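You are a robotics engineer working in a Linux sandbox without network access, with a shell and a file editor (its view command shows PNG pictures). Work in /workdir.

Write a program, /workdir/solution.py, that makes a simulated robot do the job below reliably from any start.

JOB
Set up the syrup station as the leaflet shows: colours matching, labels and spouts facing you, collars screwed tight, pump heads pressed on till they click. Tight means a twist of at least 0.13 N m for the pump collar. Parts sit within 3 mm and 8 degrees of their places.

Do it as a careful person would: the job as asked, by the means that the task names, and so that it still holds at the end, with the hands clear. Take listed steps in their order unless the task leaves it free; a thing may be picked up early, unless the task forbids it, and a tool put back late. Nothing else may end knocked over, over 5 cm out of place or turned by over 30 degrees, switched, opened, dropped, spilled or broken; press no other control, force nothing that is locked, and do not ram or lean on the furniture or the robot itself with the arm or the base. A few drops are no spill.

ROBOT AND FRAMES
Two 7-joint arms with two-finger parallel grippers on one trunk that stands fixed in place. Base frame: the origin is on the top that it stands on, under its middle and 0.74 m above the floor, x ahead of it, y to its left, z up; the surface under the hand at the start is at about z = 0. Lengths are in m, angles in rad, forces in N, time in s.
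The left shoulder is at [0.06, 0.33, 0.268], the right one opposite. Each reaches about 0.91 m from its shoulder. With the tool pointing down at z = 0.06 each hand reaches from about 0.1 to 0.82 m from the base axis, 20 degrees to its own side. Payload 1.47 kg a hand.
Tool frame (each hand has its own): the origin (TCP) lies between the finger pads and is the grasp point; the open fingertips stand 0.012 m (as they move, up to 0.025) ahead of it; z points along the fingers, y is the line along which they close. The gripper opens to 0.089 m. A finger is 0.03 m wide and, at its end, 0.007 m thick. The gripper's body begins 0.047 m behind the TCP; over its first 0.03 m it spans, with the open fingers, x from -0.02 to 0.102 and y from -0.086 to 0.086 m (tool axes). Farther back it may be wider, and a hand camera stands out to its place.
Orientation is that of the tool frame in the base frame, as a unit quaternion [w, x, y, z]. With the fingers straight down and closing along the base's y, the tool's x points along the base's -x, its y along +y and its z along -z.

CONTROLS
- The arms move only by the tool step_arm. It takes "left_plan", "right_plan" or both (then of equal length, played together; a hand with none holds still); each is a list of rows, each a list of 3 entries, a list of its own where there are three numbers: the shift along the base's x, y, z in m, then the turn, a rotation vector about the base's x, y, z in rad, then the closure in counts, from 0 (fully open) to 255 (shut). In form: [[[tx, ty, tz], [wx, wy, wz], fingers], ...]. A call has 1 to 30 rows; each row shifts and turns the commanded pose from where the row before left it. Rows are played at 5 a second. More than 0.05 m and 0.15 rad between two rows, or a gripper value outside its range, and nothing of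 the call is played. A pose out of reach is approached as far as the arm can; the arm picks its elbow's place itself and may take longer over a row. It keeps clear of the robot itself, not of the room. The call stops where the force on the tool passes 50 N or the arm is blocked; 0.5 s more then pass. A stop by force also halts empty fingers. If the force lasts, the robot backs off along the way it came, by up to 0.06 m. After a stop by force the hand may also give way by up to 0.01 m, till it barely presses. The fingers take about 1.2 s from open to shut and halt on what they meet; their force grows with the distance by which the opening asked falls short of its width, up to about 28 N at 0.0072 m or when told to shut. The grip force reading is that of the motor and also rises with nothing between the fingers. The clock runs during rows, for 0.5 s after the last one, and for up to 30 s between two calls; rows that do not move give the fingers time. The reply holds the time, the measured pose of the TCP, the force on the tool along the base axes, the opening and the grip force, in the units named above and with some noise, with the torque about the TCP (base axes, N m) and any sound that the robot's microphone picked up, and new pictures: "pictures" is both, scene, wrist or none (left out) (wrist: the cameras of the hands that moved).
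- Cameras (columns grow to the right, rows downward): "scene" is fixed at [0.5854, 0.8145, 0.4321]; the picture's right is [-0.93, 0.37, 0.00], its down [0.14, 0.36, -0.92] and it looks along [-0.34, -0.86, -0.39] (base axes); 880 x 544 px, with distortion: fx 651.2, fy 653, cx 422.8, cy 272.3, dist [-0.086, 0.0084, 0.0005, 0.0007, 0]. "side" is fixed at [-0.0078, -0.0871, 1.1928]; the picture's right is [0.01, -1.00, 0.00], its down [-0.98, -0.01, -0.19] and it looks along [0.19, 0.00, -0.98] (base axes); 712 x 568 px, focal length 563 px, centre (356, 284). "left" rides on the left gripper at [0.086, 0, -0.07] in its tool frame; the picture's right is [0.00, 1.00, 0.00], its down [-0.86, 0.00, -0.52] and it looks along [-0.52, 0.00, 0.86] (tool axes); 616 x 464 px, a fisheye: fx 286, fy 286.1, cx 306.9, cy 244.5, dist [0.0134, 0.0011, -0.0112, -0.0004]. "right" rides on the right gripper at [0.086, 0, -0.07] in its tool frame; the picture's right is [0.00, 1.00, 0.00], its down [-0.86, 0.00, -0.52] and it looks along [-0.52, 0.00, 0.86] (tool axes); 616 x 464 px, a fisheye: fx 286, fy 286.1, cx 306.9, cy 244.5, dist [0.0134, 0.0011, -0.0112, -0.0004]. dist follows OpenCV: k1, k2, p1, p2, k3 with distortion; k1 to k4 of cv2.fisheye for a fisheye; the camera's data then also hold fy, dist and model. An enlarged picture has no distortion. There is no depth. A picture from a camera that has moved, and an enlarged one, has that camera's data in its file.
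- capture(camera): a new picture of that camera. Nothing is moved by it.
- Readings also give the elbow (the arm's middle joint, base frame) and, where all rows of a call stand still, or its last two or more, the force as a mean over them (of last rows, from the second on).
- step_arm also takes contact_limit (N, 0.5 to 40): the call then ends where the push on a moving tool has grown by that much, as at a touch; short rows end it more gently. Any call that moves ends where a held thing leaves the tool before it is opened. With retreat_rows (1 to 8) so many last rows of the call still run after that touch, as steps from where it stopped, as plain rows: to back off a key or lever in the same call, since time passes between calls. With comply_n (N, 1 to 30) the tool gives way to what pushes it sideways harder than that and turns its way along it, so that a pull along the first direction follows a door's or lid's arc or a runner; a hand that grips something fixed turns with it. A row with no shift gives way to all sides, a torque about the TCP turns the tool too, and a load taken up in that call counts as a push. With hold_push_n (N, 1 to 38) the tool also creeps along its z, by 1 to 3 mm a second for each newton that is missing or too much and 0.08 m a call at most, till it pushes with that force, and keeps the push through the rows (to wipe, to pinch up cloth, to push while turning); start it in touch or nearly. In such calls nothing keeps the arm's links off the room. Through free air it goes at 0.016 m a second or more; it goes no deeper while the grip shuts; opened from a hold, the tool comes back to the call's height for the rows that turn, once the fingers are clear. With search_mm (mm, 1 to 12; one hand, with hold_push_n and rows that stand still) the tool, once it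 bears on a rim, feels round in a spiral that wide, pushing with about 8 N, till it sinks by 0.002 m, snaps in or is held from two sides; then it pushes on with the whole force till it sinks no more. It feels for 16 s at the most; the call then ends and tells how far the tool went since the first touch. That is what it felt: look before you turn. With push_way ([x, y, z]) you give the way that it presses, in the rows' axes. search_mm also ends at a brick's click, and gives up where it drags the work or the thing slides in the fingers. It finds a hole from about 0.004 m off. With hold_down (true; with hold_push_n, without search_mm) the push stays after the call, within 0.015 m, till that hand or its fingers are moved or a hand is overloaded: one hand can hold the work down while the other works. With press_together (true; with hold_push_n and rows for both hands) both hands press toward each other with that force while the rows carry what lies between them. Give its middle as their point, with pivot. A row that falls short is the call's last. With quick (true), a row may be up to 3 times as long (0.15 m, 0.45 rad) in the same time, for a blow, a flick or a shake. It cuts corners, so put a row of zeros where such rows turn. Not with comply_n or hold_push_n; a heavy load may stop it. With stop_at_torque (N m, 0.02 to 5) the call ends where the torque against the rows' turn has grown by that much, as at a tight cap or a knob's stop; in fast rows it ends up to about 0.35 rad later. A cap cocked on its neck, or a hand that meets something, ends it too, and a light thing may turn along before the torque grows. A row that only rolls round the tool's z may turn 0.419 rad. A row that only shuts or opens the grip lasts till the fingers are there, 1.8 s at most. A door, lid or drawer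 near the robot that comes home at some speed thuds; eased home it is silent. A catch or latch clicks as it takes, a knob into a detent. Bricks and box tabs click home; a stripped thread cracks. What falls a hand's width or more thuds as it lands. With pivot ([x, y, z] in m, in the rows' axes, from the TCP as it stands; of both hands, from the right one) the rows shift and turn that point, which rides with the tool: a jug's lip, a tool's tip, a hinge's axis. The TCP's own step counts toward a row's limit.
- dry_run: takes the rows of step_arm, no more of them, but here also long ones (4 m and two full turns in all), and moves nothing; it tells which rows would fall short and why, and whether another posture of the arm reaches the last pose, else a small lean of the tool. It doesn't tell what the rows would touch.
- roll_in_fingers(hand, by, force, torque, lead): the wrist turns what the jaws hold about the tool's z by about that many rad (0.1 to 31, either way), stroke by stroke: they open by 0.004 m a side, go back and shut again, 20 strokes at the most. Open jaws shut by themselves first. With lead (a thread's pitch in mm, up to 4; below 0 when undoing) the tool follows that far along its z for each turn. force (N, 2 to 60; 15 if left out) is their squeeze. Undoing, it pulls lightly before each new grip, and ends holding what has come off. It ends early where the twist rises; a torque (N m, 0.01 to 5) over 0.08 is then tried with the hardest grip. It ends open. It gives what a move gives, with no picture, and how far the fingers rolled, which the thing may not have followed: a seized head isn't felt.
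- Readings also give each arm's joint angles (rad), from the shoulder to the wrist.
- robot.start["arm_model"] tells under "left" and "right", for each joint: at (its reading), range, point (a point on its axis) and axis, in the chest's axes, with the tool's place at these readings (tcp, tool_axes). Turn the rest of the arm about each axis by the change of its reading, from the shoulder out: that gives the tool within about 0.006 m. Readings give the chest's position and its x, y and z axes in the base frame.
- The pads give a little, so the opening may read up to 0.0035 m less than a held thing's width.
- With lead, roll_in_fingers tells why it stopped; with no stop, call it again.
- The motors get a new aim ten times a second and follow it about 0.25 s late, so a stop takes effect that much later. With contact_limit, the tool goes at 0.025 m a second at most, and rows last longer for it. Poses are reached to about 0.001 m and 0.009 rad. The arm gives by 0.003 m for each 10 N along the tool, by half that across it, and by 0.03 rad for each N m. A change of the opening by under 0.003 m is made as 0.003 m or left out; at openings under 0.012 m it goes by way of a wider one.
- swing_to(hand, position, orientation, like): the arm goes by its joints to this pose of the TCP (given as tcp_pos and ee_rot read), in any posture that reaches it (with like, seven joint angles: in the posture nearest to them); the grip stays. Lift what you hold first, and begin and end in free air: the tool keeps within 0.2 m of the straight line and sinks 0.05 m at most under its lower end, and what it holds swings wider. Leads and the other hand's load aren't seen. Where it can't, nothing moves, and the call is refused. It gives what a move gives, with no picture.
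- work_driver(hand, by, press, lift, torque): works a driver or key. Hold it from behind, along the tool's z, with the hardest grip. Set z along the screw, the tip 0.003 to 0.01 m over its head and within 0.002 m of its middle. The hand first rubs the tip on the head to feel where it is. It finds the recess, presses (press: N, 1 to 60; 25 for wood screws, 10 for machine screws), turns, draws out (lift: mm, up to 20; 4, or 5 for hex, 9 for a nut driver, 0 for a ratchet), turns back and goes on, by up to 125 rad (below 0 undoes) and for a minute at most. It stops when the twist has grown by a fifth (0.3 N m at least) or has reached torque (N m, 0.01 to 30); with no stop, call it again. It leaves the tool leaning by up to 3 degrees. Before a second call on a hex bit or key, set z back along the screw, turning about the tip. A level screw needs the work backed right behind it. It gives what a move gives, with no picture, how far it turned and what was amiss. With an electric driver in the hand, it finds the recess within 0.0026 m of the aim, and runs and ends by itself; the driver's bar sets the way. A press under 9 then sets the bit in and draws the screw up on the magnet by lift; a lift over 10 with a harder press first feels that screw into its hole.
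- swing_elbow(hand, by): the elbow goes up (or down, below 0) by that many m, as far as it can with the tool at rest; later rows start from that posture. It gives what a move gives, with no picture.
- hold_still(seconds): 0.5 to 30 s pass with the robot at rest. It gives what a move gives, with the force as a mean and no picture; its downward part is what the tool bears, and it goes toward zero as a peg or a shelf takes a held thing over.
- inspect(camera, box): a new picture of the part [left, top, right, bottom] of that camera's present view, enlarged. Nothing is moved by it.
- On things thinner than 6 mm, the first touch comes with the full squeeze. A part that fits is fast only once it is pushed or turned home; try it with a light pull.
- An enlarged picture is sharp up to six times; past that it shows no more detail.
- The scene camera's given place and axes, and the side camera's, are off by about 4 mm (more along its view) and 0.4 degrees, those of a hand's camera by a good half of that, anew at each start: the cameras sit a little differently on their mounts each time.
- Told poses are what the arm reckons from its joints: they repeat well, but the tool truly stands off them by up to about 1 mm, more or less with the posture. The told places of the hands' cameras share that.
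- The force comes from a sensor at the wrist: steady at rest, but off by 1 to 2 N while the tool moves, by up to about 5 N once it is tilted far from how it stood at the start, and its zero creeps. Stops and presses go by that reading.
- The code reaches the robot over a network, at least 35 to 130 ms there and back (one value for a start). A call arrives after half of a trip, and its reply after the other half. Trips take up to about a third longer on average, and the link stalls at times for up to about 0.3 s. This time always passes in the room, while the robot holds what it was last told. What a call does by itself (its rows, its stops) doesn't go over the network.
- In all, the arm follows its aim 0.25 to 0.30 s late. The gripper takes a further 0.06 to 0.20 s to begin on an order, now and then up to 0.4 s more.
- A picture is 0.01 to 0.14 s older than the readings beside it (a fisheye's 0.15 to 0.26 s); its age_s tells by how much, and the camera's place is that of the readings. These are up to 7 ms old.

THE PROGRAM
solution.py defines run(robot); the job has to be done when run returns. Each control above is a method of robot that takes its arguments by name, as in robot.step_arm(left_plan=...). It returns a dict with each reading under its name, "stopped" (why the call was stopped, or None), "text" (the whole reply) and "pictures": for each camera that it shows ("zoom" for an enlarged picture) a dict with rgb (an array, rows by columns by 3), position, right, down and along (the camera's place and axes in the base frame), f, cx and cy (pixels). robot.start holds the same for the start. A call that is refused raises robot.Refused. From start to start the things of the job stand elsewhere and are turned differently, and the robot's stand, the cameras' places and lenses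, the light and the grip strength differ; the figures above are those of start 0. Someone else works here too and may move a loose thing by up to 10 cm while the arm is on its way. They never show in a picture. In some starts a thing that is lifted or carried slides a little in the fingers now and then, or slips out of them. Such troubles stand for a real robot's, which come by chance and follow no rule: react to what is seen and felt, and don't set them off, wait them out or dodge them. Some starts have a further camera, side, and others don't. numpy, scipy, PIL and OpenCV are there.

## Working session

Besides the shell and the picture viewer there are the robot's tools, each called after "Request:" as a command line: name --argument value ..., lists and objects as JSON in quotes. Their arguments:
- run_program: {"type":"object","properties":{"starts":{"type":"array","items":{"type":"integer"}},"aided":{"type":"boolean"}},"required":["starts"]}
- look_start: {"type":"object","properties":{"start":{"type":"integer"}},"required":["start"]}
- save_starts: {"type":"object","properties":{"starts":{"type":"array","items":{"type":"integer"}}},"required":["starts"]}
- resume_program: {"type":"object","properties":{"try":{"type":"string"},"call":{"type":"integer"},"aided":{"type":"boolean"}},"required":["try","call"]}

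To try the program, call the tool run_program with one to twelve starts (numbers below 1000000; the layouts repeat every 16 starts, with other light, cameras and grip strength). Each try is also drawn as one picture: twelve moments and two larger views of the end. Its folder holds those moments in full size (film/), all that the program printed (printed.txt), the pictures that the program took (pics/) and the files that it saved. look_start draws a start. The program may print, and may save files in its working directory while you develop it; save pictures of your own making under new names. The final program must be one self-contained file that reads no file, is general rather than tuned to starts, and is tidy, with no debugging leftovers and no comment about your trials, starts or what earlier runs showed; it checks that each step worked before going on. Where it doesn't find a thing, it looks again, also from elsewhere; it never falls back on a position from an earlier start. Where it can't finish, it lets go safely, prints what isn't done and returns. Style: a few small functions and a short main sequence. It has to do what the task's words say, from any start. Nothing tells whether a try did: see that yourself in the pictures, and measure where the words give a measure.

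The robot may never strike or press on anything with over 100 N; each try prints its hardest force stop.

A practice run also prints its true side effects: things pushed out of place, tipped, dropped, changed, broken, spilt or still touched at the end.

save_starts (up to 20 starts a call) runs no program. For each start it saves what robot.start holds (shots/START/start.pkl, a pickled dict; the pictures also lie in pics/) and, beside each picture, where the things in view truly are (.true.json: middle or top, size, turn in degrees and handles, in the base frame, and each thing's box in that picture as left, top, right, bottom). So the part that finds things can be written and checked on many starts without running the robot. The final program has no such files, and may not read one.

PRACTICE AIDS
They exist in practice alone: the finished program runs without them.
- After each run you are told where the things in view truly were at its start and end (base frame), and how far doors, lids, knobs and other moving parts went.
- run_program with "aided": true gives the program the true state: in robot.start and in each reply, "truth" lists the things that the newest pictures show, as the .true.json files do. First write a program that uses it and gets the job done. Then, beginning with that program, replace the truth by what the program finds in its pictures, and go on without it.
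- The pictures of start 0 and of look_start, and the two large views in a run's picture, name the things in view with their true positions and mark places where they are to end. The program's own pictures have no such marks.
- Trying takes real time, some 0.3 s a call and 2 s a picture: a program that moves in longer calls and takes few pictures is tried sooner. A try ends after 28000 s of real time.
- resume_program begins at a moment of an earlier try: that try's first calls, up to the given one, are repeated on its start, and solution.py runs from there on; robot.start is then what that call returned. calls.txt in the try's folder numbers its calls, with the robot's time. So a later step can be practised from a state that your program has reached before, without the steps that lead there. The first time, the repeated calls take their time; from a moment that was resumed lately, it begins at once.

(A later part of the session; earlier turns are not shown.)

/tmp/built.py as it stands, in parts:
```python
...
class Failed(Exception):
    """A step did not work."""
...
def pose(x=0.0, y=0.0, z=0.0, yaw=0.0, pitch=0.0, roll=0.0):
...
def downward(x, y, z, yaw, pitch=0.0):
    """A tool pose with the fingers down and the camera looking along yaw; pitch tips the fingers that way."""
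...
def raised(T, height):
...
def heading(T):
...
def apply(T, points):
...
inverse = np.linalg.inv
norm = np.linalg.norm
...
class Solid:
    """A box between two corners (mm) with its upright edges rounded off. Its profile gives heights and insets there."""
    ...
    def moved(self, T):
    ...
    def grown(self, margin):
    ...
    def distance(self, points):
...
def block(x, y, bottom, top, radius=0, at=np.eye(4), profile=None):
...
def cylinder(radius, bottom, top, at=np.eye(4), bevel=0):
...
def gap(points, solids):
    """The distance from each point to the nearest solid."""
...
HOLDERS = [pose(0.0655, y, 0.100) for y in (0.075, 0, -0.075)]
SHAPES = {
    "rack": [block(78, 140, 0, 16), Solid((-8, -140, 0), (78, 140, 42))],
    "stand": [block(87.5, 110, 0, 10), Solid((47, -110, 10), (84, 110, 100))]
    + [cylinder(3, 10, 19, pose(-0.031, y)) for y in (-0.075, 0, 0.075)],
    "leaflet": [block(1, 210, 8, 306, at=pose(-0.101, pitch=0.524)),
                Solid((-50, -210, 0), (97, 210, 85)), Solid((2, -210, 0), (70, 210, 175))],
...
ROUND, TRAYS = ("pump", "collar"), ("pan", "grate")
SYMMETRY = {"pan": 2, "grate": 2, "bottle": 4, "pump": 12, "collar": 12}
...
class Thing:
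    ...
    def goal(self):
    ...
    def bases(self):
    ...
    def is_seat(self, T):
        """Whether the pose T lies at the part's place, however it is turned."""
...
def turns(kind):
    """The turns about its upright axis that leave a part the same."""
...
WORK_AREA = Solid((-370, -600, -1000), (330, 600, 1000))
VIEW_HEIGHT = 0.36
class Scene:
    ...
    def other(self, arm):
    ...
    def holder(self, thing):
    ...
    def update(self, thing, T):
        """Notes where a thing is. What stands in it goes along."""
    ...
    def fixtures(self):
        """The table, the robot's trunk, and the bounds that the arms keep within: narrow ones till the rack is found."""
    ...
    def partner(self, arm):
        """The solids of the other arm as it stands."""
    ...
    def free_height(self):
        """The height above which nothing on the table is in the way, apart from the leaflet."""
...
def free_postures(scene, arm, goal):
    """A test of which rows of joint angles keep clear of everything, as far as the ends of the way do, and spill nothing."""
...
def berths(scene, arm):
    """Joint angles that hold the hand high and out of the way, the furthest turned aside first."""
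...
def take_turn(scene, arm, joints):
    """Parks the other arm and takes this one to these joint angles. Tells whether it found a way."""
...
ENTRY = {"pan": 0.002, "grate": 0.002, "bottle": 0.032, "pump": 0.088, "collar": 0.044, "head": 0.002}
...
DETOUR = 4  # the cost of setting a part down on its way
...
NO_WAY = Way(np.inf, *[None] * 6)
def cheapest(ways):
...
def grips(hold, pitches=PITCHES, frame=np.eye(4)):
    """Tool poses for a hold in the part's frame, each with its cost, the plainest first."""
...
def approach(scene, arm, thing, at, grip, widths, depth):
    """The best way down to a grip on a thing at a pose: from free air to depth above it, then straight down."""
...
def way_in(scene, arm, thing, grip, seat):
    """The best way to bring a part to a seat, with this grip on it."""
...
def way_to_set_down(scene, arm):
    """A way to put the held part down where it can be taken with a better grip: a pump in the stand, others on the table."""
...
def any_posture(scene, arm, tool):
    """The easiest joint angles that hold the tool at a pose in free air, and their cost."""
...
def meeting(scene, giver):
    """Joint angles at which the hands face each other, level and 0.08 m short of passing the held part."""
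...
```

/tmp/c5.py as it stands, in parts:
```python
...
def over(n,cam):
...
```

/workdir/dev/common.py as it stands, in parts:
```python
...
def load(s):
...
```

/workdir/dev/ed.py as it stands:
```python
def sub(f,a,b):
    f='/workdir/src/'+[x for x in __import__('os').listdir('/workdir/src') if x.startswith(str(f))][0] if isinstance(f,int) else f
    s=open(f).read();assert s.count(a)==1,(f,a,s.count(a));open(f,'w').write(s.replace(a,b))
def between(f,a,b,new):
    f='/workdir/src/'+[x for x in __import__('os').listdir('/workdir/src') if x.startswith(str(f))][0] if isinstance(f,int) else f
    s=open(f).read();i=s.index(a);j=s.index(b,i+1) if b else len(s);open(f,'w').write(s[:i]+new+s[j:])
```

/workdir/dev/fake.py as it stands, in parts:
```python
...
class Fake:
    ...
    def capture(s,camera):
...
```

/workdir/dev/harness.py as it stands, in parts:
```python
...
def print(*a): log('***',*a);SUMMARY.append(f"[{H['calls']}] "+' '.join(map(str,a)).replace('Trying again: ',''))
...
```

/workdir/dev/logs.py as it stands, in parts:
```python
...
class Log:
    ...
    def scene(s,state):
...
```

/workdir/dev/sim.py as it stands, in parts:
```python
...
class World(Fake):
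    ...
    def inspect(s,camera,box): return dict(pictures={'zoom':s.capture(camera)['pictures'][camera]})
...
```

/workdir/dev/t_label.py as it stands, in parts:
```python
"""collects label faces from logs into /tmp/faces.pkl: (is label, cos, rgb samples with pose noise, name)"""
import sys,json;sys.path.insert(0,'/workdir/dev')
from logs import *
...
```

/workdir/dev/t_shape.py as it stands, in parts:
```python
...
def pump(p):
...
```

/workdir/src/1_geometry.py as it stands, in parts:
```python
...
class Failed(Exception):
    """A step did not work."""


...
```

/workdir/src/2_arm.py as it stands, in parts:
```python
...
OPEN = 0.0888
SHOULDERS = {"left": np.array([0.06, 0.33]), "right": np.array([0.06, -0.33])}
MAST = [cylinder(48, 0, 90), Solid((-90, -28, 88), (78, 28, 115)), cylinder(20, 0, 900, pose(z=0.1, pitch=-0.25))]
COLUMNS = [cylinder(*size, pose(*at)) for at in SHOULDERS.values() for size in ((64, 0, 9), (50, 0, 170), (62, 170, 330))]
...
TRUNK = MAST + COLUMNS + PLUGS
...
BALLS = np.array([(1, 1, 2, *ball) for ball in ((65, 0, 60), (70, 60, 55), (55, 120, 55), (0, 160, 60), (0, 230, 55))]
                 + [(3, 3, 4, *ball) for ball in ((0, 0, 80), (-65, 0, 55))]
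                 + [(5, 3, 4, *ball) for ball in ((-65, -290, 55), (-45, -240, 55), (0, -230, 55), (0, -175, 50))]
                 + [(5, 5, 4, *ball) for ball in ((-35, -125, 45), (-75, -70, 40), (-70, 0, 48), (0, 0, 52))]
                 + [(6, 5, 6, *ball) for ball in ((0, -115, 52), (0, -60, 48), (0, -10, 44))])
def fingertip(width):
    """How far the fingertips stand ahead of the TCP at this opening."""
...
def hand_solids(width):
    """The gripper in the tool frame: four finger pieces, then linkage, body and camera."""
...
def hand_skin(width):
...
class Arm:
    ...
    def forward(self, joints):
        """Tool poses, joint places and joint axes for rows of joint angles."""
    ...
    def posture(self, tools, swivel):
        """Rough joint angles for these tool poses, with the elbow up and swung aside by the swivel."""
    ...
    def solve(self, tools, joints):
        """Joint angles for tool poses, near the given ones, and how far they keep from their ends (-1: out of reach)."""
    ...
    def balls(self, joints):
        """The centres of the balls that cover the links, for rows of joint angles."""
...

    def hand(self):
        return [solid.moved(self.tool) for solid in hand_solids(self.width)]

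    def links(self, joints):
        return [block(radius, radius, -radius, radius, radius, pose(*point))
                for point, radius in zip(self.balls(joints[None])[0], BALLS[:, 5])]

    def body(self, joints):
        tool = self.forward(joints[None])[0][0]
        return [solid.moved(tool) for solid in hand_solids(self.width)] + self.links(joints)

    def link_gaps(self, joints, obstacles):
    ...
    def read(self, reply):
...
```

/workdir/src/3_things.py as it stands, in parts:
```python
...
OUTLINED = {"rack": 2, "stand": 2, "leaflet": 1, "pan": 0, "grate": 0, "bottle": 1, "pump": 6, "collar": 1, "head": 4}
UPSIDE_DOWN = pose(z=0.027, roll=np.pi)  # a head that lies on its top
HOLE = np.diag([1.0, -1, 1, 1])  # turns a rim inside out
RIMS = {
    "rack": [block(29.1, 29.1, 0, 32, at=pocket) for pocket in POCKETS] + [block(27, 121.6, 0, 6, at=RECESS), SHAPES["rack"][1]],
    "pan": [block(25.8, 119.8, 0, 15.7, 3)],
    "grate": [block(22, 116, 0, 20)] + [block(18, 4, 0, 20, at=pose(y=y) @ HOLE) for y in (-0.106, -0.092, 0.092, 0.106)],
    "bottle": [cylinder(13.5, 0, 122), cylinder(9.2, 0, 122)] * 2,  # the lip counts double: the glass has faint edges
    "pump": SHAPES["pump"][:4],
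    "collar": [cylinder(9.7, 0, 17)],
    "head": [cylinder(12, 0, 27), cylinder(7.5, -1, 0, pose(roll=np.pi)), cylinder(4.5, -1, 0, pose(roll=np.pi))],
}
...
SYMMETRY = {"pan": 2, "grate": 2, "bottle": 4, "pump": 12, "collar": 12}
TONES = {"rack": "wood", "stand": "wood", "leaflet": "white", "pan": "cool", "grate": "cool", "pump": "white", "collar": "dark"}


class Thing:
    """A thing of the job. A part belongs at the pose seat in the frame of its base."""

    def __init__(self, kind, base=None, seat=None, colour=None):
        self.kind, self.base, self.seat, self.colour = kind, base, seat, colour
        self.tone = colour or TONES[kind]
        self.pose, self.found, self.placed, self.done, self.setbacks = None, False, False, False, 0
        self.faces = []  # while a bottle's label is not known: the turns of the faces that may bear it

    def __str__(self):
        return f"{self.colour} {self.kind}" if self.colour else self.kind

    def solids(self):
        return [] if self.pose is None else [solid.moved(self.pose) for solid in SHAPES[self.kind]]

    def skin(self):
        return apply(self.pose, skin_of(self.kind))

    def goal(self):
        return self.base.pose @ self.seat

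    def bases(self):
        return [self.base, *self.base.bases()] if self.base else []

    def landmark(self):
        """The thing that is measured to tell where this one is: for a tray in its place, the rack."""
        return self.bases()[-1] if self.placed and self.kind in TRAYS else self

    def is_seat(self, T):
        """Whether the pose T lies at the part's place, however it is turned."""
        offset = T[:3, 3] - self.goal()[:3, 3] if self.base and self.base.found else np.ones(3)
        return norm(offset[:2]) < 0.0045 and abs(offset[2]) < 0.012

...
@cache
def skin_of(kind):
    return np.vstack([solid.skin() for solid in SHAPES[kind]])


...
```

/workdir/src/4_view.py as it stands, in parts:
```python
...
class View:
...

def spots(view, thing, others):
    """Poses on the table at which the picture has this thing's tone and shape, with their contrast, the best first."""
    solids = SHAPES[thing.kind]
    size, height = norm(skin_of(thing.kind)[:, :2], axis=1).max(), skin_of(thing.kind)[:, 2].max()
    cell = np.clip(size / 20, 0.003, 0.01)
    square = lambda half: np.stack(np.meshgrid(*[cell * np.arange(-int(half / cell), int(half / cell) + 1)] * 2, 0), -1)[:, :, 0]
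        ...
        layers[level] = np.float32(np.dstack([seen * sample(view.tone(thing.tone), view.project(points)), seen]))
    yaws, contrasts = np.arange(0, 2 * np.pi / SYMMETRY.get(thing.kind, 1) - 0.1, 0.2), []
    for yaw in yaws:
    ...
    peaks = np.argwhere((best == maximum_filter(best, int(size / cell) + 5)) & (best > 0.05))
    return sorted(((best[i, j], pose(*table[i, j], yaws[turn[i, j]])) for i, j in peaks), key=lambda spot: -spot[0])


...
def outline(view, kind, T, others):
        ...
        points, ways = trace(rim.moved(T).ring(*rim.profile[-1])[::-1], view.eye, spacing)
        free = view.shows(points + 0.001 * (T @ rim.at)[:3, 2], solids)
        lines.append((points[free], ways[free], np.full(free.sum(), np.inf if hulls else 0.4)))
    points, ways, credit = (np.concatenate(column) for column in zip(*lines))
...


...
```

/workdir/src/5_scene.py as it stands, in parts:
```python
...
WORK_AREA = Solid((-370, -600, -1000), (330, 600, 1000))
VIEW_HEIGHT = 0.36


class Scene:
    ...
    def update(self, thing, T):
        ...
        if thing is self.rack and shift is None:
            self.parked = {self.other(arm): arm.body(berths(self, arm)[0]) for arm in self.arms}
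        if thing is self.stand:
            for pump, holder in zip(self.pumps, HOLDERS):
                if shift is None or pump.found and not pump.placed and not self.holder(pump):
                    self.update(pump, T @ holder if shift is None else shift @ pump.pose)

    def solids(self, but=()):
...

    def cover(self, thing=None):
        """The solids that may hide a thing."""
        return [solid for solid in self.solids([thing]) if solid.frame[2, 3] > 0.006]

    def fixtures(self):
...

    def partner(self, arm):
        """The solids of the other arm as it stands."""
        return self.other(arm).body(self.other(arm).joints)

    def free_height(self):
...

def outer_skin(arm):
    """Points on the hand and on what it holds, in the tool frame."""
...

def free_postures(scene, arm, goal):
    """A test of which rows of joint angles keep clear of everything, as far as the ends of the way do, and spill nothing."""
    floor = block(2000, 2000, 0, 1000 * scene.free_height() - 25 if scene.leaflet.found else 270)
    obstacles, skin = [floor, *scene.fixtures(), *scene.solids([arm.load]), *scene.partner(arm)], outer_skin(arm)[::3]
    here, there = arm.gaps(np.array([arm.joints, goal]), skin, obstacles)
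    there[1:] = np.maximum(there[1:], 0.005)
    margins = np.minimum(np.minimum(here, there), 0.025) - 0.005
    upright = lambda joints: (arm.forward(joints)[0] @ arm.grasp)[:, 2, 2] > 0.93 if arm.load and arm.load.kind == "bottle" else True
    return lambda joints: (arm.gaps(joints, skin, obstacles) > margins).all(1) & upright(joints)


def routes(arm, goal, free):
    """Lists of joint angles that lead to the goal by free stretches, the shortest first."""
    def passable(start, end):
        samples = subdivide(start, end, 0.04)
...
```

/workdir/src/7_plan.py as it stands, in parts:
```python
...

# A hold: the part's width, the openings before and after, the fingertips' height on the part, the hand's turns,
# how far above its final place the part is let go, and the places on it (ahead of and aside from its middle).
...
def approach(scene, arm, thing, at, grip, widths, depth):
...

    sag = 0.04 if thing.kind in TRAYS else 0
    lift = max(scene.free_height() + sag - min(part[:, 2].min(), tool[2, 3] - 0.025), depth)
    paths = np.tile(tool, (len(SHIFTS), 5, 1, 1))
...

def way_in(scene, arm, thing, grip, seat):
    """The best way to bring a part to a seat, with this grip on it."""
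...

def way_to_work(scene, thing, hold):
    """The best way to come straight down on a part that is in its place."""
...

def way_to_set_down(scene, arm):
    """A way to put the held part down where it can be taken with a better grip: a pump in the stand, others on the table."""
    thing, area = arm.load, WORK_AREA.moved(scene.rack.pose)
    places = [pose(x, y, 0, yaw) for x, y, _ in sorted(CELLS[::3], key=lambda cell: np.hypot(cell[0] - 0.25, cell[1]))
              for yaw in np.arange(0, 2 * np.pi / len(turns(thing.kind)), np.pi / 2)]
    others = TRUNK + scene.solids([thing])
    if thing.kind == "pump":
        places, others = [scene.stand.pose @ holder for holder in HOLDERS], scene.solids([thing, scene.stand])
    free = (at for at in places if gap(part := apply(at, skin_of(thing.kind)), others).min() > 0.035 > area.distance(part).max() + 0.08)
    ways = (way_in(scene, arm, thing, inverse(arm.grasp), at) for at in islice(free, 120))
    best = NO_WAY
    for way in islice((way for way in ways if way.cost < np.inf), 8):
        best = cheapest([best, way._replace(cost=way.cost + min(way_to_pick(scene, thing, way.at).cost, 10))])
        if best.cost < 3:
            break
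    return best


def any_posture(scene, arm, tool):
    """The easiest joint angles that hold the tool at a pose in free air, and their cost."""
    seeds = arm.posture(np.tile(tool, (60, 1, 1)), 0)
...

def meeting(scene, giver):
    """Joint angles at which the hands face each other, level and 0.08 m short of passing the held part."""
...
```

```bash
. /workdir/dev/env; cd /workdir; python - <<'E'
import sys;sys.path.insert(0,'dev')
from ed import *
sub(3,'''UPSIDE_DOWN = pose(z=0.027, roll=np.pi)  # a head that lies on its top
HOLE = np.diag([1.0, -1, 1, 1])  # turns a rim inside out
''','''HOLE = np.diag([1.0, -1, 1, 1])  # turns a rim inside out
UNDER = pose(roll=np.pi)  # puts a rim on the underside
''')
sub(3,'''    "pan": [block(25.8, 119.8, 0, 15.7, 3)],
    "grate": [block(22, 116, 0, 20)] + [block(18, 4, 0, 20, at=pose(y=y) @ HOLE) for y in (-0.106, -0.092, 0.092, 0.106)],''',
'''    "pan": [block(25.8, 119.8, 0, 15.7, 3), block(25.8, 119.8, -1, 0, 3, UNDER)],
    "grate": [block(22, 116, 0, 20), block(22, 116, -1, 0, at=UNDER)]
    + [block(18, 4, 0, 20, at=pose(y=y) @ HOLE) for y in (-0.106, -0.092, 0.092, 0.106)],''')
sub(3,'''    "collar": [cylinder(9.7, 0, 17)],
    "head": [cylinder(12, 0, 27), cylinder(7.5, -1, 0, pose(roll=np.pi)), cylinder(4.5, -1, 0, pose(roll=np.pi))],''',
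'''    "collar": [cylinder(9.7, 0, 17), cylinder(14.5, -1, 0, UNDER)],
    "head": [cylinder(12, 0, 27), cylinder(7.5, -1, 0, UNDER), cylinder(4.5, -1, 0, UNDER)],''')
sub(3,'''"pump": "white", "collar": "dark"}
''','''"pump": "white", "collar": "dark"}

# A hold: the part's width, the openings before and after, the fingertips' height on the part, the hand's turns,
# the places on it (ahead of and aside from its middle), and how far above its final place the part is let go.
Hold = namedtuple("Hold", "width opening release tips yaws places spare", defaults=(range(0, 360, 30), [(0, 0)], 0))
ALONG = (-0.018, -0.045, -0.075, 0.03, 0.07)  # behind a tray's middle, the camera has its near end in view
HOLDS = {
    "pan": Hold(0.003, 0.024, 0.016, 0.0055, (90, 270), list(product(ALONG, (-0.0245, 0.0245))), 0.0035),
    "grate": Hold(0.044, 0.062, 0.048, 0.009, (90, 270), list(product(ALONG, [0])), 0.01),
    "bottle": Hold(0.056, 0.078, 0.064, 0.066, (0, 90, 180, 270)),
    "pump": Hold(0.018, 0.036, 0.028, 0.006),
    "collar": Hold(0.0355, 0.054, 0.045, 0.0035, range(0, 360, 15), spare=0.006),
    "head": Hold(0.028, 0.046, 0.038, 0.014, (0, 180, 20, 160, 200, 340), spare=0.0095),
}
# A way to rest: the part's pose over a point on the table, and the hold from above. Apart from the upright one,
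# these holds leave room for the other hand to take the part over.
Rest = namedtuple("Rest", "pose hold")
OFF_MIDDLE = (90, 270), [(ahead, 0) for ahead in (-0.025, 0.025, -0.06, 0.06)]
TUMBLED = {
    "pan": [Rest(pose(z=0.0157) @ UNDER, Hold(0.052, 0.07, 0.066, 0.0035, *OFF_MIDDLE))],
    "grate": [Rest(pose(z=0.02) @ UNDER, Hold(0.044, 0.062, 0.058, 0.005, *OFF_MIDDLE)),
              Rest(pose(-0.01, 0, 0.022, pitch=np.pi / 2), Hold(0.02, 0.04, 0.036, 0.028, *OFF_MIDDLE))],
    "bottle": [Rest(pose(-0.046, 0, 0.028, pitch=np.pi / 2), Hold(0.056, 0.078, 0.07, 0.018, (0, 180)))],
    "pump": [Rest(pose(0.02, 0, 0.0135, pitch=1.45), Hold(0.0166, 0.036, 0.03, 0.0035, (0, 180)))],
    "collar": [Rest(pose(z=0.017) @ UNDER, Hold(0.0355, 0.054, 0.05, 0.005)),
               Rest(pose(-0.0085, 0, 0.01775, pitch=np.pi / 2), Hold(0.0355, 0.054, 0.05, 0.008, (0, 180)))],
    "head": [Rest(pose(z=0.027) @ UNDER, Hold(0.015, 0.034, 0.03, 0.0175))]
    + [Rest(pose(0.004, 0, 0.014, pitch=np.pi / 2) @ pose(yaw=yaw), Hold(0.015, 0.034, 0.03, 0.005, (0, 180))) for yaw in (1.75, -1.75)],
}
RESTS = {kind: [Rest(np.eye(4), HOLDS.get(kind)), *TUMBLED.get(kind, ())] for kind in SHAPES}
FACES = [0, np.pi / 2, np.pi, -np.pi / 2]
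''')
between(3,'''        self.pose, self.found, self.placed''','''    def __str__''','''        self.pose, self.found, self.placed, self.done, self.setbacks = None, False, False, False, 0
        self.share = 0  # how much of its outline was found when it was last measured
        self.upset = False  # whether it may have fallen over
        self.faces = {}  # while a bottle's label is not known: for the turn of each face, the evidence that it bears it

''')
sub(3,'''        return norm(offset[:2]) < 0.0045 and abs(offset[2]) < 0.012''','''        return norm(offset[:2]) < 0.0045 and abs(offset[2]) < 0.012 and upright(T)''')
sub(3,'''@cache
def skin_of''','''def upright(T):
    return T[2, 2] > 0.7


def rest_of(kind, T):
    return max(RESTS[kind], key=lambda rest: rest.pose[2, :3] @ T[2, :3])


@cache
def skin_of''')

# ---- 4
sub(4,'''def spots(view, thing, others):
    """Poses on the table at which the picture has this thing's tone and shape, with their contrast, the best first."""
    solids = SHAPES[thing.kind]
    size, height = norm(skin_of(thing.kind)[:, :2], axis=1).max(), skin_of(thing.kind)[:, 2].max()
''','''def spots(view, thing, rest, others):
    """Poses on the table at which the picture has the tone and shape of a thing that rests this way, the best first."""
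    solids, skin = [solid.moved(rest) for solid in SHAPES[thing.kind]], apply(rest, skin_of(thing.kind))
    size, height = norm(skin[:, :2], axis=1).max(), skin[:, 2].max()
''')
sub(4,'''np.arange(0, 2 * np.pi / SYMMETRY.get(thing.kind, 1) - 0.1, 0.2), []''','''np.arange(0, 2 * np.pi / (SYMMETRY.get(thing.kind, 1) if upright(rest) else 1) - 0.1, 0.2), []''')
sub(4,'''    return sorted(((best[i, j], pose(*table[i, j], yaws[turn[i, j]])) for i, j in peaks), key=lambda spot: -spot[0])''',
'''    return [pose(*table[i, j], yaws[turn[i, j]]) @ rest for i, j in sorted(peaks, key=lambda peak: -best[tuple(peak)])]''')
sub(4,'''        free = view.shows(points + 0.001 * (T @ rim.at)[:3, 2], solids)
''','''        free = view.shows(points + 0.001 * (up := (T @ rim.at)[:3, 2]), solids) & ((view.eye - points) @ up > 0)
''')

# ---- 5
sub(5,'''                if shift is None or pump.found and not pump.placed and not self.holder(pump):
                    self.update(pump, T @ holder if shift is None else shift @ pump.pose)
''','''                if shift is None or pump.found and upright(pump.pose) and not pump.placed and not self.holder(pump):
                    self.update(pump, T @ holder if shift is None else shift @ pump.pose)

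    def doubt(self, thing):
        """Notes that a thing is not where it was thought to be. If it has its place in the rack, that may have moved."""
        (self.rack if thing.placed else thing).found = False
''')
sub(5,'''self.parked = {self.other(arm): arm.body(berths(self, arm)[0]) for arm in self.arms}''','''self.parked = {self.other(arm): arm.body(berths(self, arm)[0], BERTH) for arm in self.arms}''')
sub(5,'''    def cover(self, thing=None):
        """The solids that may hide a thing."""
        return [solid for solid in self.solids([thing]) if solid.frame[2, 3] > 0.006]
''','''    def cover(self, *but):
        """The solids that may hide a thing."""
        return [solid for solid in self.solids(but) if solid.frame[2, 3] > 0.006]
''')
sub(5,'''    def partner(self, arm):
        """The solids of the other arm as it stands."""
        return self.other(arm).body(self.other(arm).joints)
''','''    def partner(self, arm, margin=0):
        """The solids of the other arm as it stands."""
        return self.other(arm).body(self.other(arm).joints, margin)
''')
sub(5,'VIEW_HEIGHT = 0.36\n','VIEW_HEIGHT = 0.36\nBERTH = 25  # the extra room (mm) that one arm gives to the links of the other\n')
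sub(2,'''    def links(self, joints):
        return [block(radius, radius, -radius, radius, radius, pose(*point))
                for point, radius in zip(self.balls(joints[None])[0], BALLS[:, 5])]

    def body(self, joints):
        tool = self.forward(joints[None])[0][0]
        return [solid.moved(tool) for solid in hand_solids(self.width)] + self.links(joints)
''','''    def links(self, joints, margin=0):
        return [block(radius, radius, -radius, radius, radius, pose(*point))
                for point, radius in zip(self.balls(joints[None])[0], BALLS[:, 5] + margin)]

    def body(self, joints, margin=0):
        tool = self.forward(joints[None])[0][0]
        return [solid.moved(tool).grown(margin / 2) for solid in hand_solids(self.width)] + self.links(joints, margin)
''')
between(2,'    def hand(self):','    def links','')
between(5,'def free_postures','def routes','''def free_postures(scene, arm, goal):
    """A test of which rows of joint angles keep clear of everything and tip no bottle, as far as the ends of the way do."""
    level = scene.free_height() + sag(arm.load) - 0.025 if scene.leaflet.found else 0.27
    obstacles = [block(2000, 2000, 0, 1000 * level), *scene.fixtures(), *scene.solids([arm.load]), *scene.partner(arm, BERTH)]
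    skin, ends = outer_skin(arm)[::3], np.array([arm.joints, goal])
    here, there = arm.gaps(ends, skin, obstacles)
    there[1:] = np.maximum(there[1:], 0.005)
    margins = np.minimum(np.minimum(here, there), 0.025) - 0.005
    lean = lambda joints: (arm.forward(joints)[0] @ arm.grasp)[:, 2, 2] if arm.load and arm.load.kind == "bottle" else np.ones(1)
    lowest = lean(ends).min() - 0.07
    return lambda joints: (arm.gaps(joints, skin, obstacles) > margins).all(1) & (lean(joints) > lowest)


''')
sub(5,'''def outer_skin(arm):''','''def sag(load):
    """How far a load's end may hang down between the jaws."""
    return 0.04 if load and load.kind in TRAYS else 0


def outer_skin(arm):''')
E
cat > src/6_finding.py <<'E'
# ---------------------------------------------------------------- finding things

FLAT = np.array([0.008, 0.008, 0, 0, 0, 0.08])
# Ways in which a part may sit between the jaws: its tilt, its scatter, and how much better it has to suit the picture.
SLIDES = [(0, [0.0015, 0.001, 0.001, 0.003, 0.006, 0.005], 0), (0, [0.004, 0.001, 0.005, 0.003, 0.006, 0.005], 0.05)] + [
    (tilt, [0.004, 0.001, 0.005, 0.01, 0.08, 0.015], 0.1 + 0.1 * abs(tilt)) for tilt in (0, 0.25, -0.25, 0.5, -0.5)]
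MOUNT_SLOP = np.array([0.002, 0.002, 0.004, 0.005, 0.005, 0.005])
SURE = {"pan": 0.6, "grate": 0.62, "bottle": 0.56, "collar": 0.66, "head": 0.6}  # the share of an outline that has to be found
REVERSED = [pose(yaw=np.pi)]
LOOKALIKES = {"rack": REVERSED, "stand": REVERSED, "grate": [pose(y=0.014), pose(y=-0.014)],
              "bottle": [pose(yaw=np.pi / 6), pose(yaw=-np.pi / 6)]}
PALM = Solid((-29, -54, -150), (25, 54, -47))
LABEL = np.array([[(-0.0285, y, z) for y in np.linspace(-0.015, 0.015, 11)] for z in np.arange(0.02, 0.09, 0.001)])
CELLS = np.array(list(product(np.arange(-0.14, 0.8, 0.04), np.arange(-0.86, 0.87, 0.04), [0.02])))


def photograph(scene, arm):
    arm.settle()
    picture = scene.robot.capture(camera=arm.side)["pictures"][arm.side]
    hand = [solid.grown(1.5) for solid in hand_solids(arm.width)[:7]] + [PALM]
    blinds = [solid.moved(arm.tool) for solid in hand] + arm.links(arm.joints)[:-7] + scene.partner(arm)
    return View(picture, camera_pose(picture) @ arm.mount_error, MAST + COLUMNS + blinds)


def enlarge(scene, arm, view, thing, T):
    """The part of the view round a thing at pose T, enlarged where that helps."""
    pixels = np.clip(view.project(apply(T, skin_of(thing.kind))), 0, view.size)
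    middle, half = (pixels.min(0) + pixels.max(0)) / 2, max(0.55 * np.ptp(pixels, axis=0).max() + 14, 45)
    if half > 190:
        return view
    box = np.clip(np.r_[middle - half, middle + half], 0, np.tile(view.size, 2)).astype(int)
    picture = scene.robot.inspect(camera=arm.side, box=box.tolist())["pictures"]["zoom"]
    return View(picture, view.camera @ inverse(camera_pose(view.picture)) @ camera_pose(picture), view.blinds, view.camera)


def readings(scene, thing, T):
    """The poses that a thing which seems to be at T may have: resting there, turned another way, or the other way up."""
    if thing.placed or thing is scene.leaflet or thing.is_seat(T) or thing.kind == "pump" and upright(T):
        return [T]
    rest = rest_of(thing.kind, T).pose
    spot, board = T @ inverse(rest), scene.stand.solids()[:1] if thing.kind in ("collar", "head", "pump") else []
    spot = pose(*spot[:2, 3], 0.01 if board and gap(spot[:3, 3] * [1, 1, 0], board) < 0.003 else 0, heading(spot))
    if abs(rest[2, 2]) < 0.5:
        return [spot @ rest, spot @ REVERSED[0] @ rest]
    flips = [other.pose for other in RESTS[thing.kind] if other.pose[2, 2] * rest[2, 2] < -0.5 and (thing.upset or thing.kind == "head")]
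    return [spot @ shift @ way for way in [rest, *flips] for shift in [np.eye(4), *LOOKALIKES.get(thing.kind, ())]]


def match(scene, view, thing, T, freedom=FLAT):
    """The pose near T at which a resting thing suits the picture best, and the share of its outline found there."""
    fits = [fit([view], thing, start, freedom, scene.cover(thing))[:2] for start in readings(scene, thing, T)]
    return max(fits, key=lambda result: result[1] + 0.06 * (thing.found and result is fits[0]))


def locate(scene, arm, view, thing, T, freedom=FLAT, bar=0):
    """Measures a thing near the pose T in an enlarged picture. Tells whether it is there."""
    T, share = match(scene, enlarge(scene, arm, view, thing, T), thing, T, freedom)
    if there := share > max(SURE.get(thing.kind, 0.5) * (0.8 if thing.found else 1), bar):
        scene.update(thing, T)
        thing.share = share
    return there


def guesses(scene, view, thing):
    """Poses that are worth a closer look for a missing thing."""
    if thing is scene.leaflet:
        wide = np.array([0.03, 0.04, 0, 0, 0, 0.1])
        return [match(scene, view, thing, scene.rack.pose @ pose(0.29, y), wide)[0] for y in (0, -0.09, 0.09)]
    poses = [] if thing.pose is None else [thing.pose]
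    if thing.setbacks and thing.base.found:
        poses.append(thing.goal())
    rests = [rest.pose for rest in RESTS[thing.kind] if upright(rest.pose) or thing.upset and abs(rest.pose[2, 2]) < 0.5]
    if thing.kind == "pump":
        poses, rests = poses + [scene.stand.pose @ holder for holder in HOLDERS if scene.stand.found], rests[1:]
    area = [] if thing is scene.rack else [WORK_AREA.moved(scene.rack.pose)]
    for rest in rests:
        poses += [T for T in spots(view, thing, rest, scene.cover(thing)) if not area or gap(T[:3, 3], area) < 0][:4]
    return poses


def in_sight(scene, view, thing, T):
    """How much of a thing at pose T the view shows, if no other thing is known to be there."""
    holders = thing.bases() if thing.is_seat(T) else [scene.stand] if thing.kind == "pump" else []
    riders = [other for other in scene.things if other.placed and thing in other.bases()]
    skin, others = apply(T, skin_of(thing.kind)), scene.cover(thing, *holders, *riders, *scene.pumps * (thing is scene.stand))
    return view.shows(skin, others).mean() * (gap(skin, MAST + others).min() > -0.004)


def look_for(scene, arm, view, thing):
    """Searches one picture for a missing thing."""
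    matches = [match(scene, view, thing, guess) for guess in guesses(scene, view, thing)]
    for T, share in sorted(matches, key=lambda result: -result[1])[:4]:
        if share > 0.4 and in_sight(scene, view, thing, T) > 0.6 and locate(scene, arm, view, thing, T):
            thing.placed, thing.faces = thing.is_seat(thing.pose), dict.fromkeys(FACES * (thing.kind == "bottle"), 0)
            return


def suspects(bottle):
    """The turns of those faces of a bottle that may still bear its label, the likeliest first."""
    ranked = sorted(bottle.faces, key=lambda turn: -bottle.faces[turn])
    return [turn for turn in ranked if bottle.faces[turn] > bottle.faces[ranked[0]] - 0.25]


def readable(scene, view, bottle):
    """Those suspects among a bottle's faces that the view shows well."""
    faces = {turn: bottle.pose @ pose(yaw=turn) for turn in suspects(bottle)}
    return [turn for turn, face in faces.items()
            if -(ray := view.eye - apply(face, LABEL[40])[5]) @ face[:3, 0] > 0.27 * norm(ray)
            and view.shows(apply(face, LABEL[15::10, ::2]), scene.cover(bottle)).mean() > 0.85]


def label_contrast(view, bottle, turn):
    """How much whiter the label's two bands are on a bottle's face than the colour below and between them."""
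    rows = sample(view.tone("white") - view.tone(bottle.tone), view.project(apply(bottle.pose @ pose(yaw=turn), LABEL)))
    return max(min(np.percentile(rows[k + 10:k + 24], 30), np.percentile(rows[k + 43:k + 54], 30))
               - max(rows[k:k + 5].mean(), np.percentile(rows[k + 26:k + 41], 25)) for k in range(0, 16, 2))


def take_label(bottle):
    """Turns a bottle's frame to the face that most likely bears its label."""
    bottle.pose, bottle.faces = bottle.pose @ pose(yaw=suspects(bottle)[0]), {}


def read_label(scene, arm, view, bottle):
    """Weighs the faces that the view shows, till only one is left."""
    if shown := readable(scene, view, bottle):
        view = enlarge(scene, arm, view, bottle, bottle.pose)
    for turn in shown:
        bottle.faces[turn] += label_contrast(view, bottle, turn) - 0.4
    if len(suspects(bottle)) == 1:
        take_label(bottle)


def unread(scene, things):
    return [thing for thing in things if thing.found and thing.faces and upright(thing.pose) and not scene.holder(thing)]


def scan(scene, arm, view, things):
    """Searches one picture for the missing things, for a better measure of the roughly known ones, and for labels."""
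    for thing in things:
        if not thing.found and (scene.rack.found or thing is scene.rack):
            look_for(scene, arm, view, thing)
        elif thing.found and thing.share < 0.75 and not thing.placed and thing.kind != "pump" and not scene.holder(thing):
            if norm(thing.pose[:3, 3] - view.eye) < 0.6 and in_sight(scene, view, thing, thing.pose) > 0.9:
                locate(scene, arm, view, thing, thing.pose, bar=thing.share)
    for bottle in unread(scene, things):
        read_label(scene, arm, view, bottle)


@cache
def viewpoints(arm):
    """Joint angles from which this hand can look over the table, and the views that it would have."""
    tools = np.array([downward(x, y, VIEW_HEIGHT, yaw) for x, y, yaw in product(
        np.arange(-0.1, 0.6, 0.12), np.arange(-0.66, 0.67, 0.12), np.arange(8) * np.pi / 4)])
    joints, slack = arm.solve(tools, arm.posture(tools, 0))
    blinds = [MAST + COLUMNS + [solid.moved(tool) for solid in hand_solids(OPEN)[:-2]] + arm.links(angles)[:-7]
              for tool, angles in zip(tools[slack > 0.25], joints[slack > 0.25])]
    return joints[slack > 0.25], [View(arm.lens, tool @ arm.mount, blind) for tool, blind in zip(tools[slack > 0.25], blinds)]


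def choose_view(scene, arms, worth, used):
    """Takes one of the arms to the viewpoint, not yet used, whose view is worth most."""
    options = []
    for arm in arms:
        joints, views = viewpoints(arm)
        room = arm.gaps(joints, outer_skin(arm)[::5], scene.fixtures() + scene.solids([arm.load]) + scene.parked.get(arm, [])).min(1)
        options += [(worth(view) * (1 if arm is scene.active else 0.7), arm, angles, view)
                    for angles, view, free in zip(joints, views, room > 0.04) if free and view not in used]
    for _, arm, angles, view in sorted(options, key=lambda option: -option[0])[:12]:
        used.append(view)
        if take_turn(scene, arm, angles):
            return
    raise Failed("there is no way to a place to look from")


def sought(scene, things):
    """How much each cell of the table is worth looking at for these things: most where they were last seen."""
    weights = np.zeros(len(CELLS))
    area = block(200, 400, -1000, 1000, at=pose(0.3)) if scene.rack.pose is None else WORK_AREA.moved(scene.rack.pose)
    for thing in things:
        if not thing.found:
            near = scene.rack.pose @ pose(0.29) if thing is scene.leaflet and scene.rack.found else thing.pose
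            weights += 0.002 + (0 if near is None else 0.02 * (norm(CELLS[:, :2] - near[:2, 3], axis=1) < 0.15))
    return weights * (area.distance(CELLS) < 0)


def survey(scene, things, used):
    """Looks from a dozen places at most, till the things are found and the bottles' labels read."""
    interest = np.ones(len(CELLS))
    for _ in range(12):
        if all(thing.found for thing in things) and not unread(scene, things):
            return
        view = photograph(scene, scene.active)
        scan(scene, scene.active, view, things)
        cover, bottles = scene.cover(), unread(scene, things)
        covered = lambda view: view.shows(CELLS, cover) * np.clip(3.5 - 5 * norm(CELLS - view.eye, axis=1), 0, 1)
        interest *= 1 - 0.85 * covered(view)
        weights = interest * sought(scene, things)
        if bottles or weights.any():
            choose_view(scene, scene.arms, lambda view: covered(view) @ weights + sum(
                len(readable(scene, view, bottle)) / len(suspects(bottle)) * (0.8 - norm(bottle.pose[:3, 3] - view.eye))
                for bottle in bottles), used)
    for bottle in unread(scene, things):
        take_label(bottle)


def find(scene, things):
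    """Searches the table for those of the things that are missing, several times over if need be."""
    used = []
    for attempt in range(4):
        survey(scene, things, used)
        if not (missing := [thing for thing in things if not thing.found]):
            return
        print("Looking again for: " + ", ".join(map(str, missing)))
        for thing in things:  # it may have fallen over, or one thing may have been taken for another
            thing.upset, thing.share = thing.upset or thing in missing, 0
            thing.found &= attempt != 1 or thing.placed or thing.base is None or bool(scene.holder(thing))
    raise Stuck("not found: " + ", ".join(map(str, missing)))


def calibrate(scene, arm):
    """Measures how a hand's camera sits on its mount, from pictures of the rack taken from three sides."""
    rack, views, used = scene.rack, [], []
    for count in range(6):
        choose_view(scene, [arm], lambda view: 3 + view.shows(rack.skin()[::9]).mean() - norm(view.eye - rack.pose[:3, 3]) - sum(
            0.5 * max(view.mount[:3, 0] @ earlier.mount[:3, 0] + 0.3, 0) for earlier in views), used)
        wide = photograph(scene, arm)
        views.append(enlarge(scene, arm, wide, rack, rack.pose))
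        scan(scene, arm, wide, [scene.leaflet, scene.stand])
        T, share, error = fit(views[-3:], rack, rack.pose, FLAT, scene.cover(rack), slop=MOUNT_SLOP)
        if count >= 2 and share > 0.6:
            arm.mount_error, rack.share, scene.stand.share = error, share, 0
            return scene.update(rack, T)
    rack.found = False
    raise Failed(f"the {arm.side} camera can't be set by the rack")


def review(scene, arm, view):
    """Checks that the loose things round the hand are still where they were."""
    for thing in scene.things:
        loose = thing.found and not thing.placed and thing is not arm.load and thing.kind not in ("pump", "leaflet")
        if loose and norm(thing.skin()[:, :2] - arm.tool[:2, 3], axis=1).min() < 0.15:
            if view.shows(thing.skin(), scene.cover(thing)).mean() > 0.6:
                thing.found = (fit([view], thing, thing.pose, FLAT / 3, scene.cover(thing))[1] > 0.5
                               or locate(scene, arm, view, thing, thing.pose))
    if missing := [str(thing) for thing in scene.things if not thing.found]:
        raise Failed("no longer in its place: " + ", ".join(missing))


def measure_load(scene, arm, view):
    """Measures how the held part sits: as it was last seen, as it was taken, or slid from there. Tells whether it showed."""
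    thing, pads = arm.load, pose(z=fingertip(arm.width) - 0.006)
    view, best, best_share = enlarge(scene, arm, view, thing, thing.pose), None, 0.35
    ways = [(pads @ pose(pitch=tilt) @ inverse(pads) @ arm.first_grasp, *rest) for tilt, *rest in SLIDES]
    for grasp, scatter, handicap in ways + [(arm.grasp, SLIDES[0][1], 0.04)]:
        if best_share + handicap < 1:
            scatter = np.multiply(scatter, [1, 1, 1, 1, 1, 8 if thing.kind == "head" else 1])
            T, share, _ = fit([view], thing, arm.tool @ grasp, scatter, scene.cover(thing), arm.tool @ pads)
            if share - handicap > best_share:
                best, best_share = T, share - handicap
    if best is not None:
        thing.pose, arm.grasp = best, inverse(arm.tool) @ best
    return best is not None


E
python - <<'E'
import sys;sys.path.insert(0,'/workdir/dev')
from ed import *
sub(1,'''    """A step did not work."""
''','''    """A step did not work, but may be tried again."""


class Stuck(Exception):
    """The job can't be finished."""
''')
between(7,'# A hold: the','ENTRY =','''TOPS = {"pan": 0.004, "grate": 0.02, "head": 0.0275}  # where the shut fingertips meet a part's middle
''')
sub(7,'''    sag = 0.04 if thing.kind in TRAYS else 0
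    lift = max(scene.free_height() + sag - min''','''    lift = max(scene.free_height() + sag(thing) - min''')
between(7,'def way_in(','def way_to_work','''def way_in(scene, arm, thing, grip):
    """The best way to bring a part to its place, with this grip on it."""
    hold, depth = HOLDS[thing.kind], 0.025 + ENTRY[thing.kind]
    seats = (raised(thing.goal(), hold.spare) @ turn for turn in turns(thing.kind))
    return cheapest(approach(scene, arm, thing, seat, grip, (hold.width, hold.release), depth) for seat in seats)


def counter_grip(kind, grip, width):
    """The plainest usual grip on a part that keeps clear of a hand which already has this grip on it, if there is one."""
    hold, giver = HOLDS[kind], [solid.moved(grip) for solid in hand_solids(width)]
    taker = np.vstack([hand_skin(hold.width), hand_skin(hold.opening)])
    return next((T for _, T in grips(hold, [0]) if gap(apply(T, taker), giver).min() > 0.003), None)


def onward_cost(scene, arm, thing, rest, grip):
    """What it costs to bring a part to its place from this grip: by way of the other hand if it is not upright."""
    if not upright(rest.pose):
        arm, grip = scene.other(arm), counter_grip(thing.kind, grip, rest.hold.width)
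    if grip is None:
        return np.inf
    cost = way_in(scene, arm, thing, grip).cost
    return cost if cost < np.inf else DETOUR + 10 * (thing.kind == "pump")


def way_to_pick(scene, thing, at):
    """The best way to pick a part up from a pose, counting what it then costs to bring it to its place."""
    rest, best, onward = rest_of(thing.kind, at), NO_WAY, {}
    hold, depth = rest.hold, 0.1 if thing.kind == "pump" and upright(at) else 0.035
    for (cost, grip), arm in product(grips(hold, frame=inverse(rest.pose)), scene.arms):
        if cost >= best.cost:
            break
        way = approach(scene, arm, thing, at, grip, (hold.width, hold.opening), depth)
        cost += way.cost + (0 if arm is scene.active else 0.2)
        if cost < best.cost:
            key = arm, min(tuple((turn @ grip).round(3).flat) for turn in turns(thing.kind))
            onward[key] = onward.get(key) or onward_cost(scene, arm, thing, rest, grip)
            best = cheapest([best, way._replace(cost=cost + onward[key])])
    return best


''')
between(7,'def way_to_set_down','def any_posture','''def way_to_set_down(scene, arm):
    """A way to put the held part down where it can be taken with a better grip: a pump in the stand, others on the table."""
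    thing, (rest, hold), area = arm.load, arm.rest, WORK_AREA.moved(scene.rack.pose)
    places = [pose(x, y, 0, yaw) @ rest for x, y, _ in sorted(CELLS[::3], key=lambda cell: np.hypot(cell[0] - 0.25, cell[1]))
              for yaw in FACES]
    others, depth = TRUNK + scene.solids([thing]), 0.025
    if thing.kind == "pump" and upright(rest):
        places = [scene.stand.pose @ holder @ turn for turn in turns("pump") for holder in HOLDERS]
        others, depth = TRUNK + scene.solids([thing, scene.stand]), depth + ENTRY["pump"]
    free = (at for at in places if gap(part := apply(at, skin_of(thing.kind)), others).min() > 0.035 > area.distance(part).max() + 0.08)
    ways = (approach(scene, arm, thing, at, inverse(arm.grasp), (hold.width, hold.release), depth) for at in islice(free, 240))
    best = NO_WAY
    for way in islice((way for way in ways if way.cost < np.inf), 8):
        best = cheapest([best, way._replace(cost=way.cost + min(way_to_pick(scene, thing, way.at).cost, 10))])
        if best.cost < 3:
            break
    return best


''')
between(7,'def meeting',None,'''def meeting(scene, giver, grip):
    """Joint angles for both arms at which the other hand stands 0.08 m short of this grip on the giver's load."""
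    taker, options = scene.other(giver), []
    for x, roll, turn in product((0.26, 0.34), (np.copysign(np.pi / 2, SHOULDERS[giver.side][1]), 0), FACES):
        at = pose(x, 0, 0.4 if roll else 0.33, roll=roll) @ pose(yaw=turn)
        give, cost = any_posture(scene, giver, at @ inverse(giver.grasp))
        take, more = any_posture(scene, taker, at @ grip @ pose(z=-0.08))
        if taker.gaps(take[None], hand_skin(OPEN)[::3], giver.body(give, BERTH)).min() > 0.005:
            options.append((cost + more, give, take))
    cost, give, take = min(options, key=lambda option: option[0], default=(np.inf, None, None))
    if cost == np.inf:
        raise Failed(f"there is no room to turn the {giver.load} over")
    return give, take


''')
E
```

```text
(no output)
```

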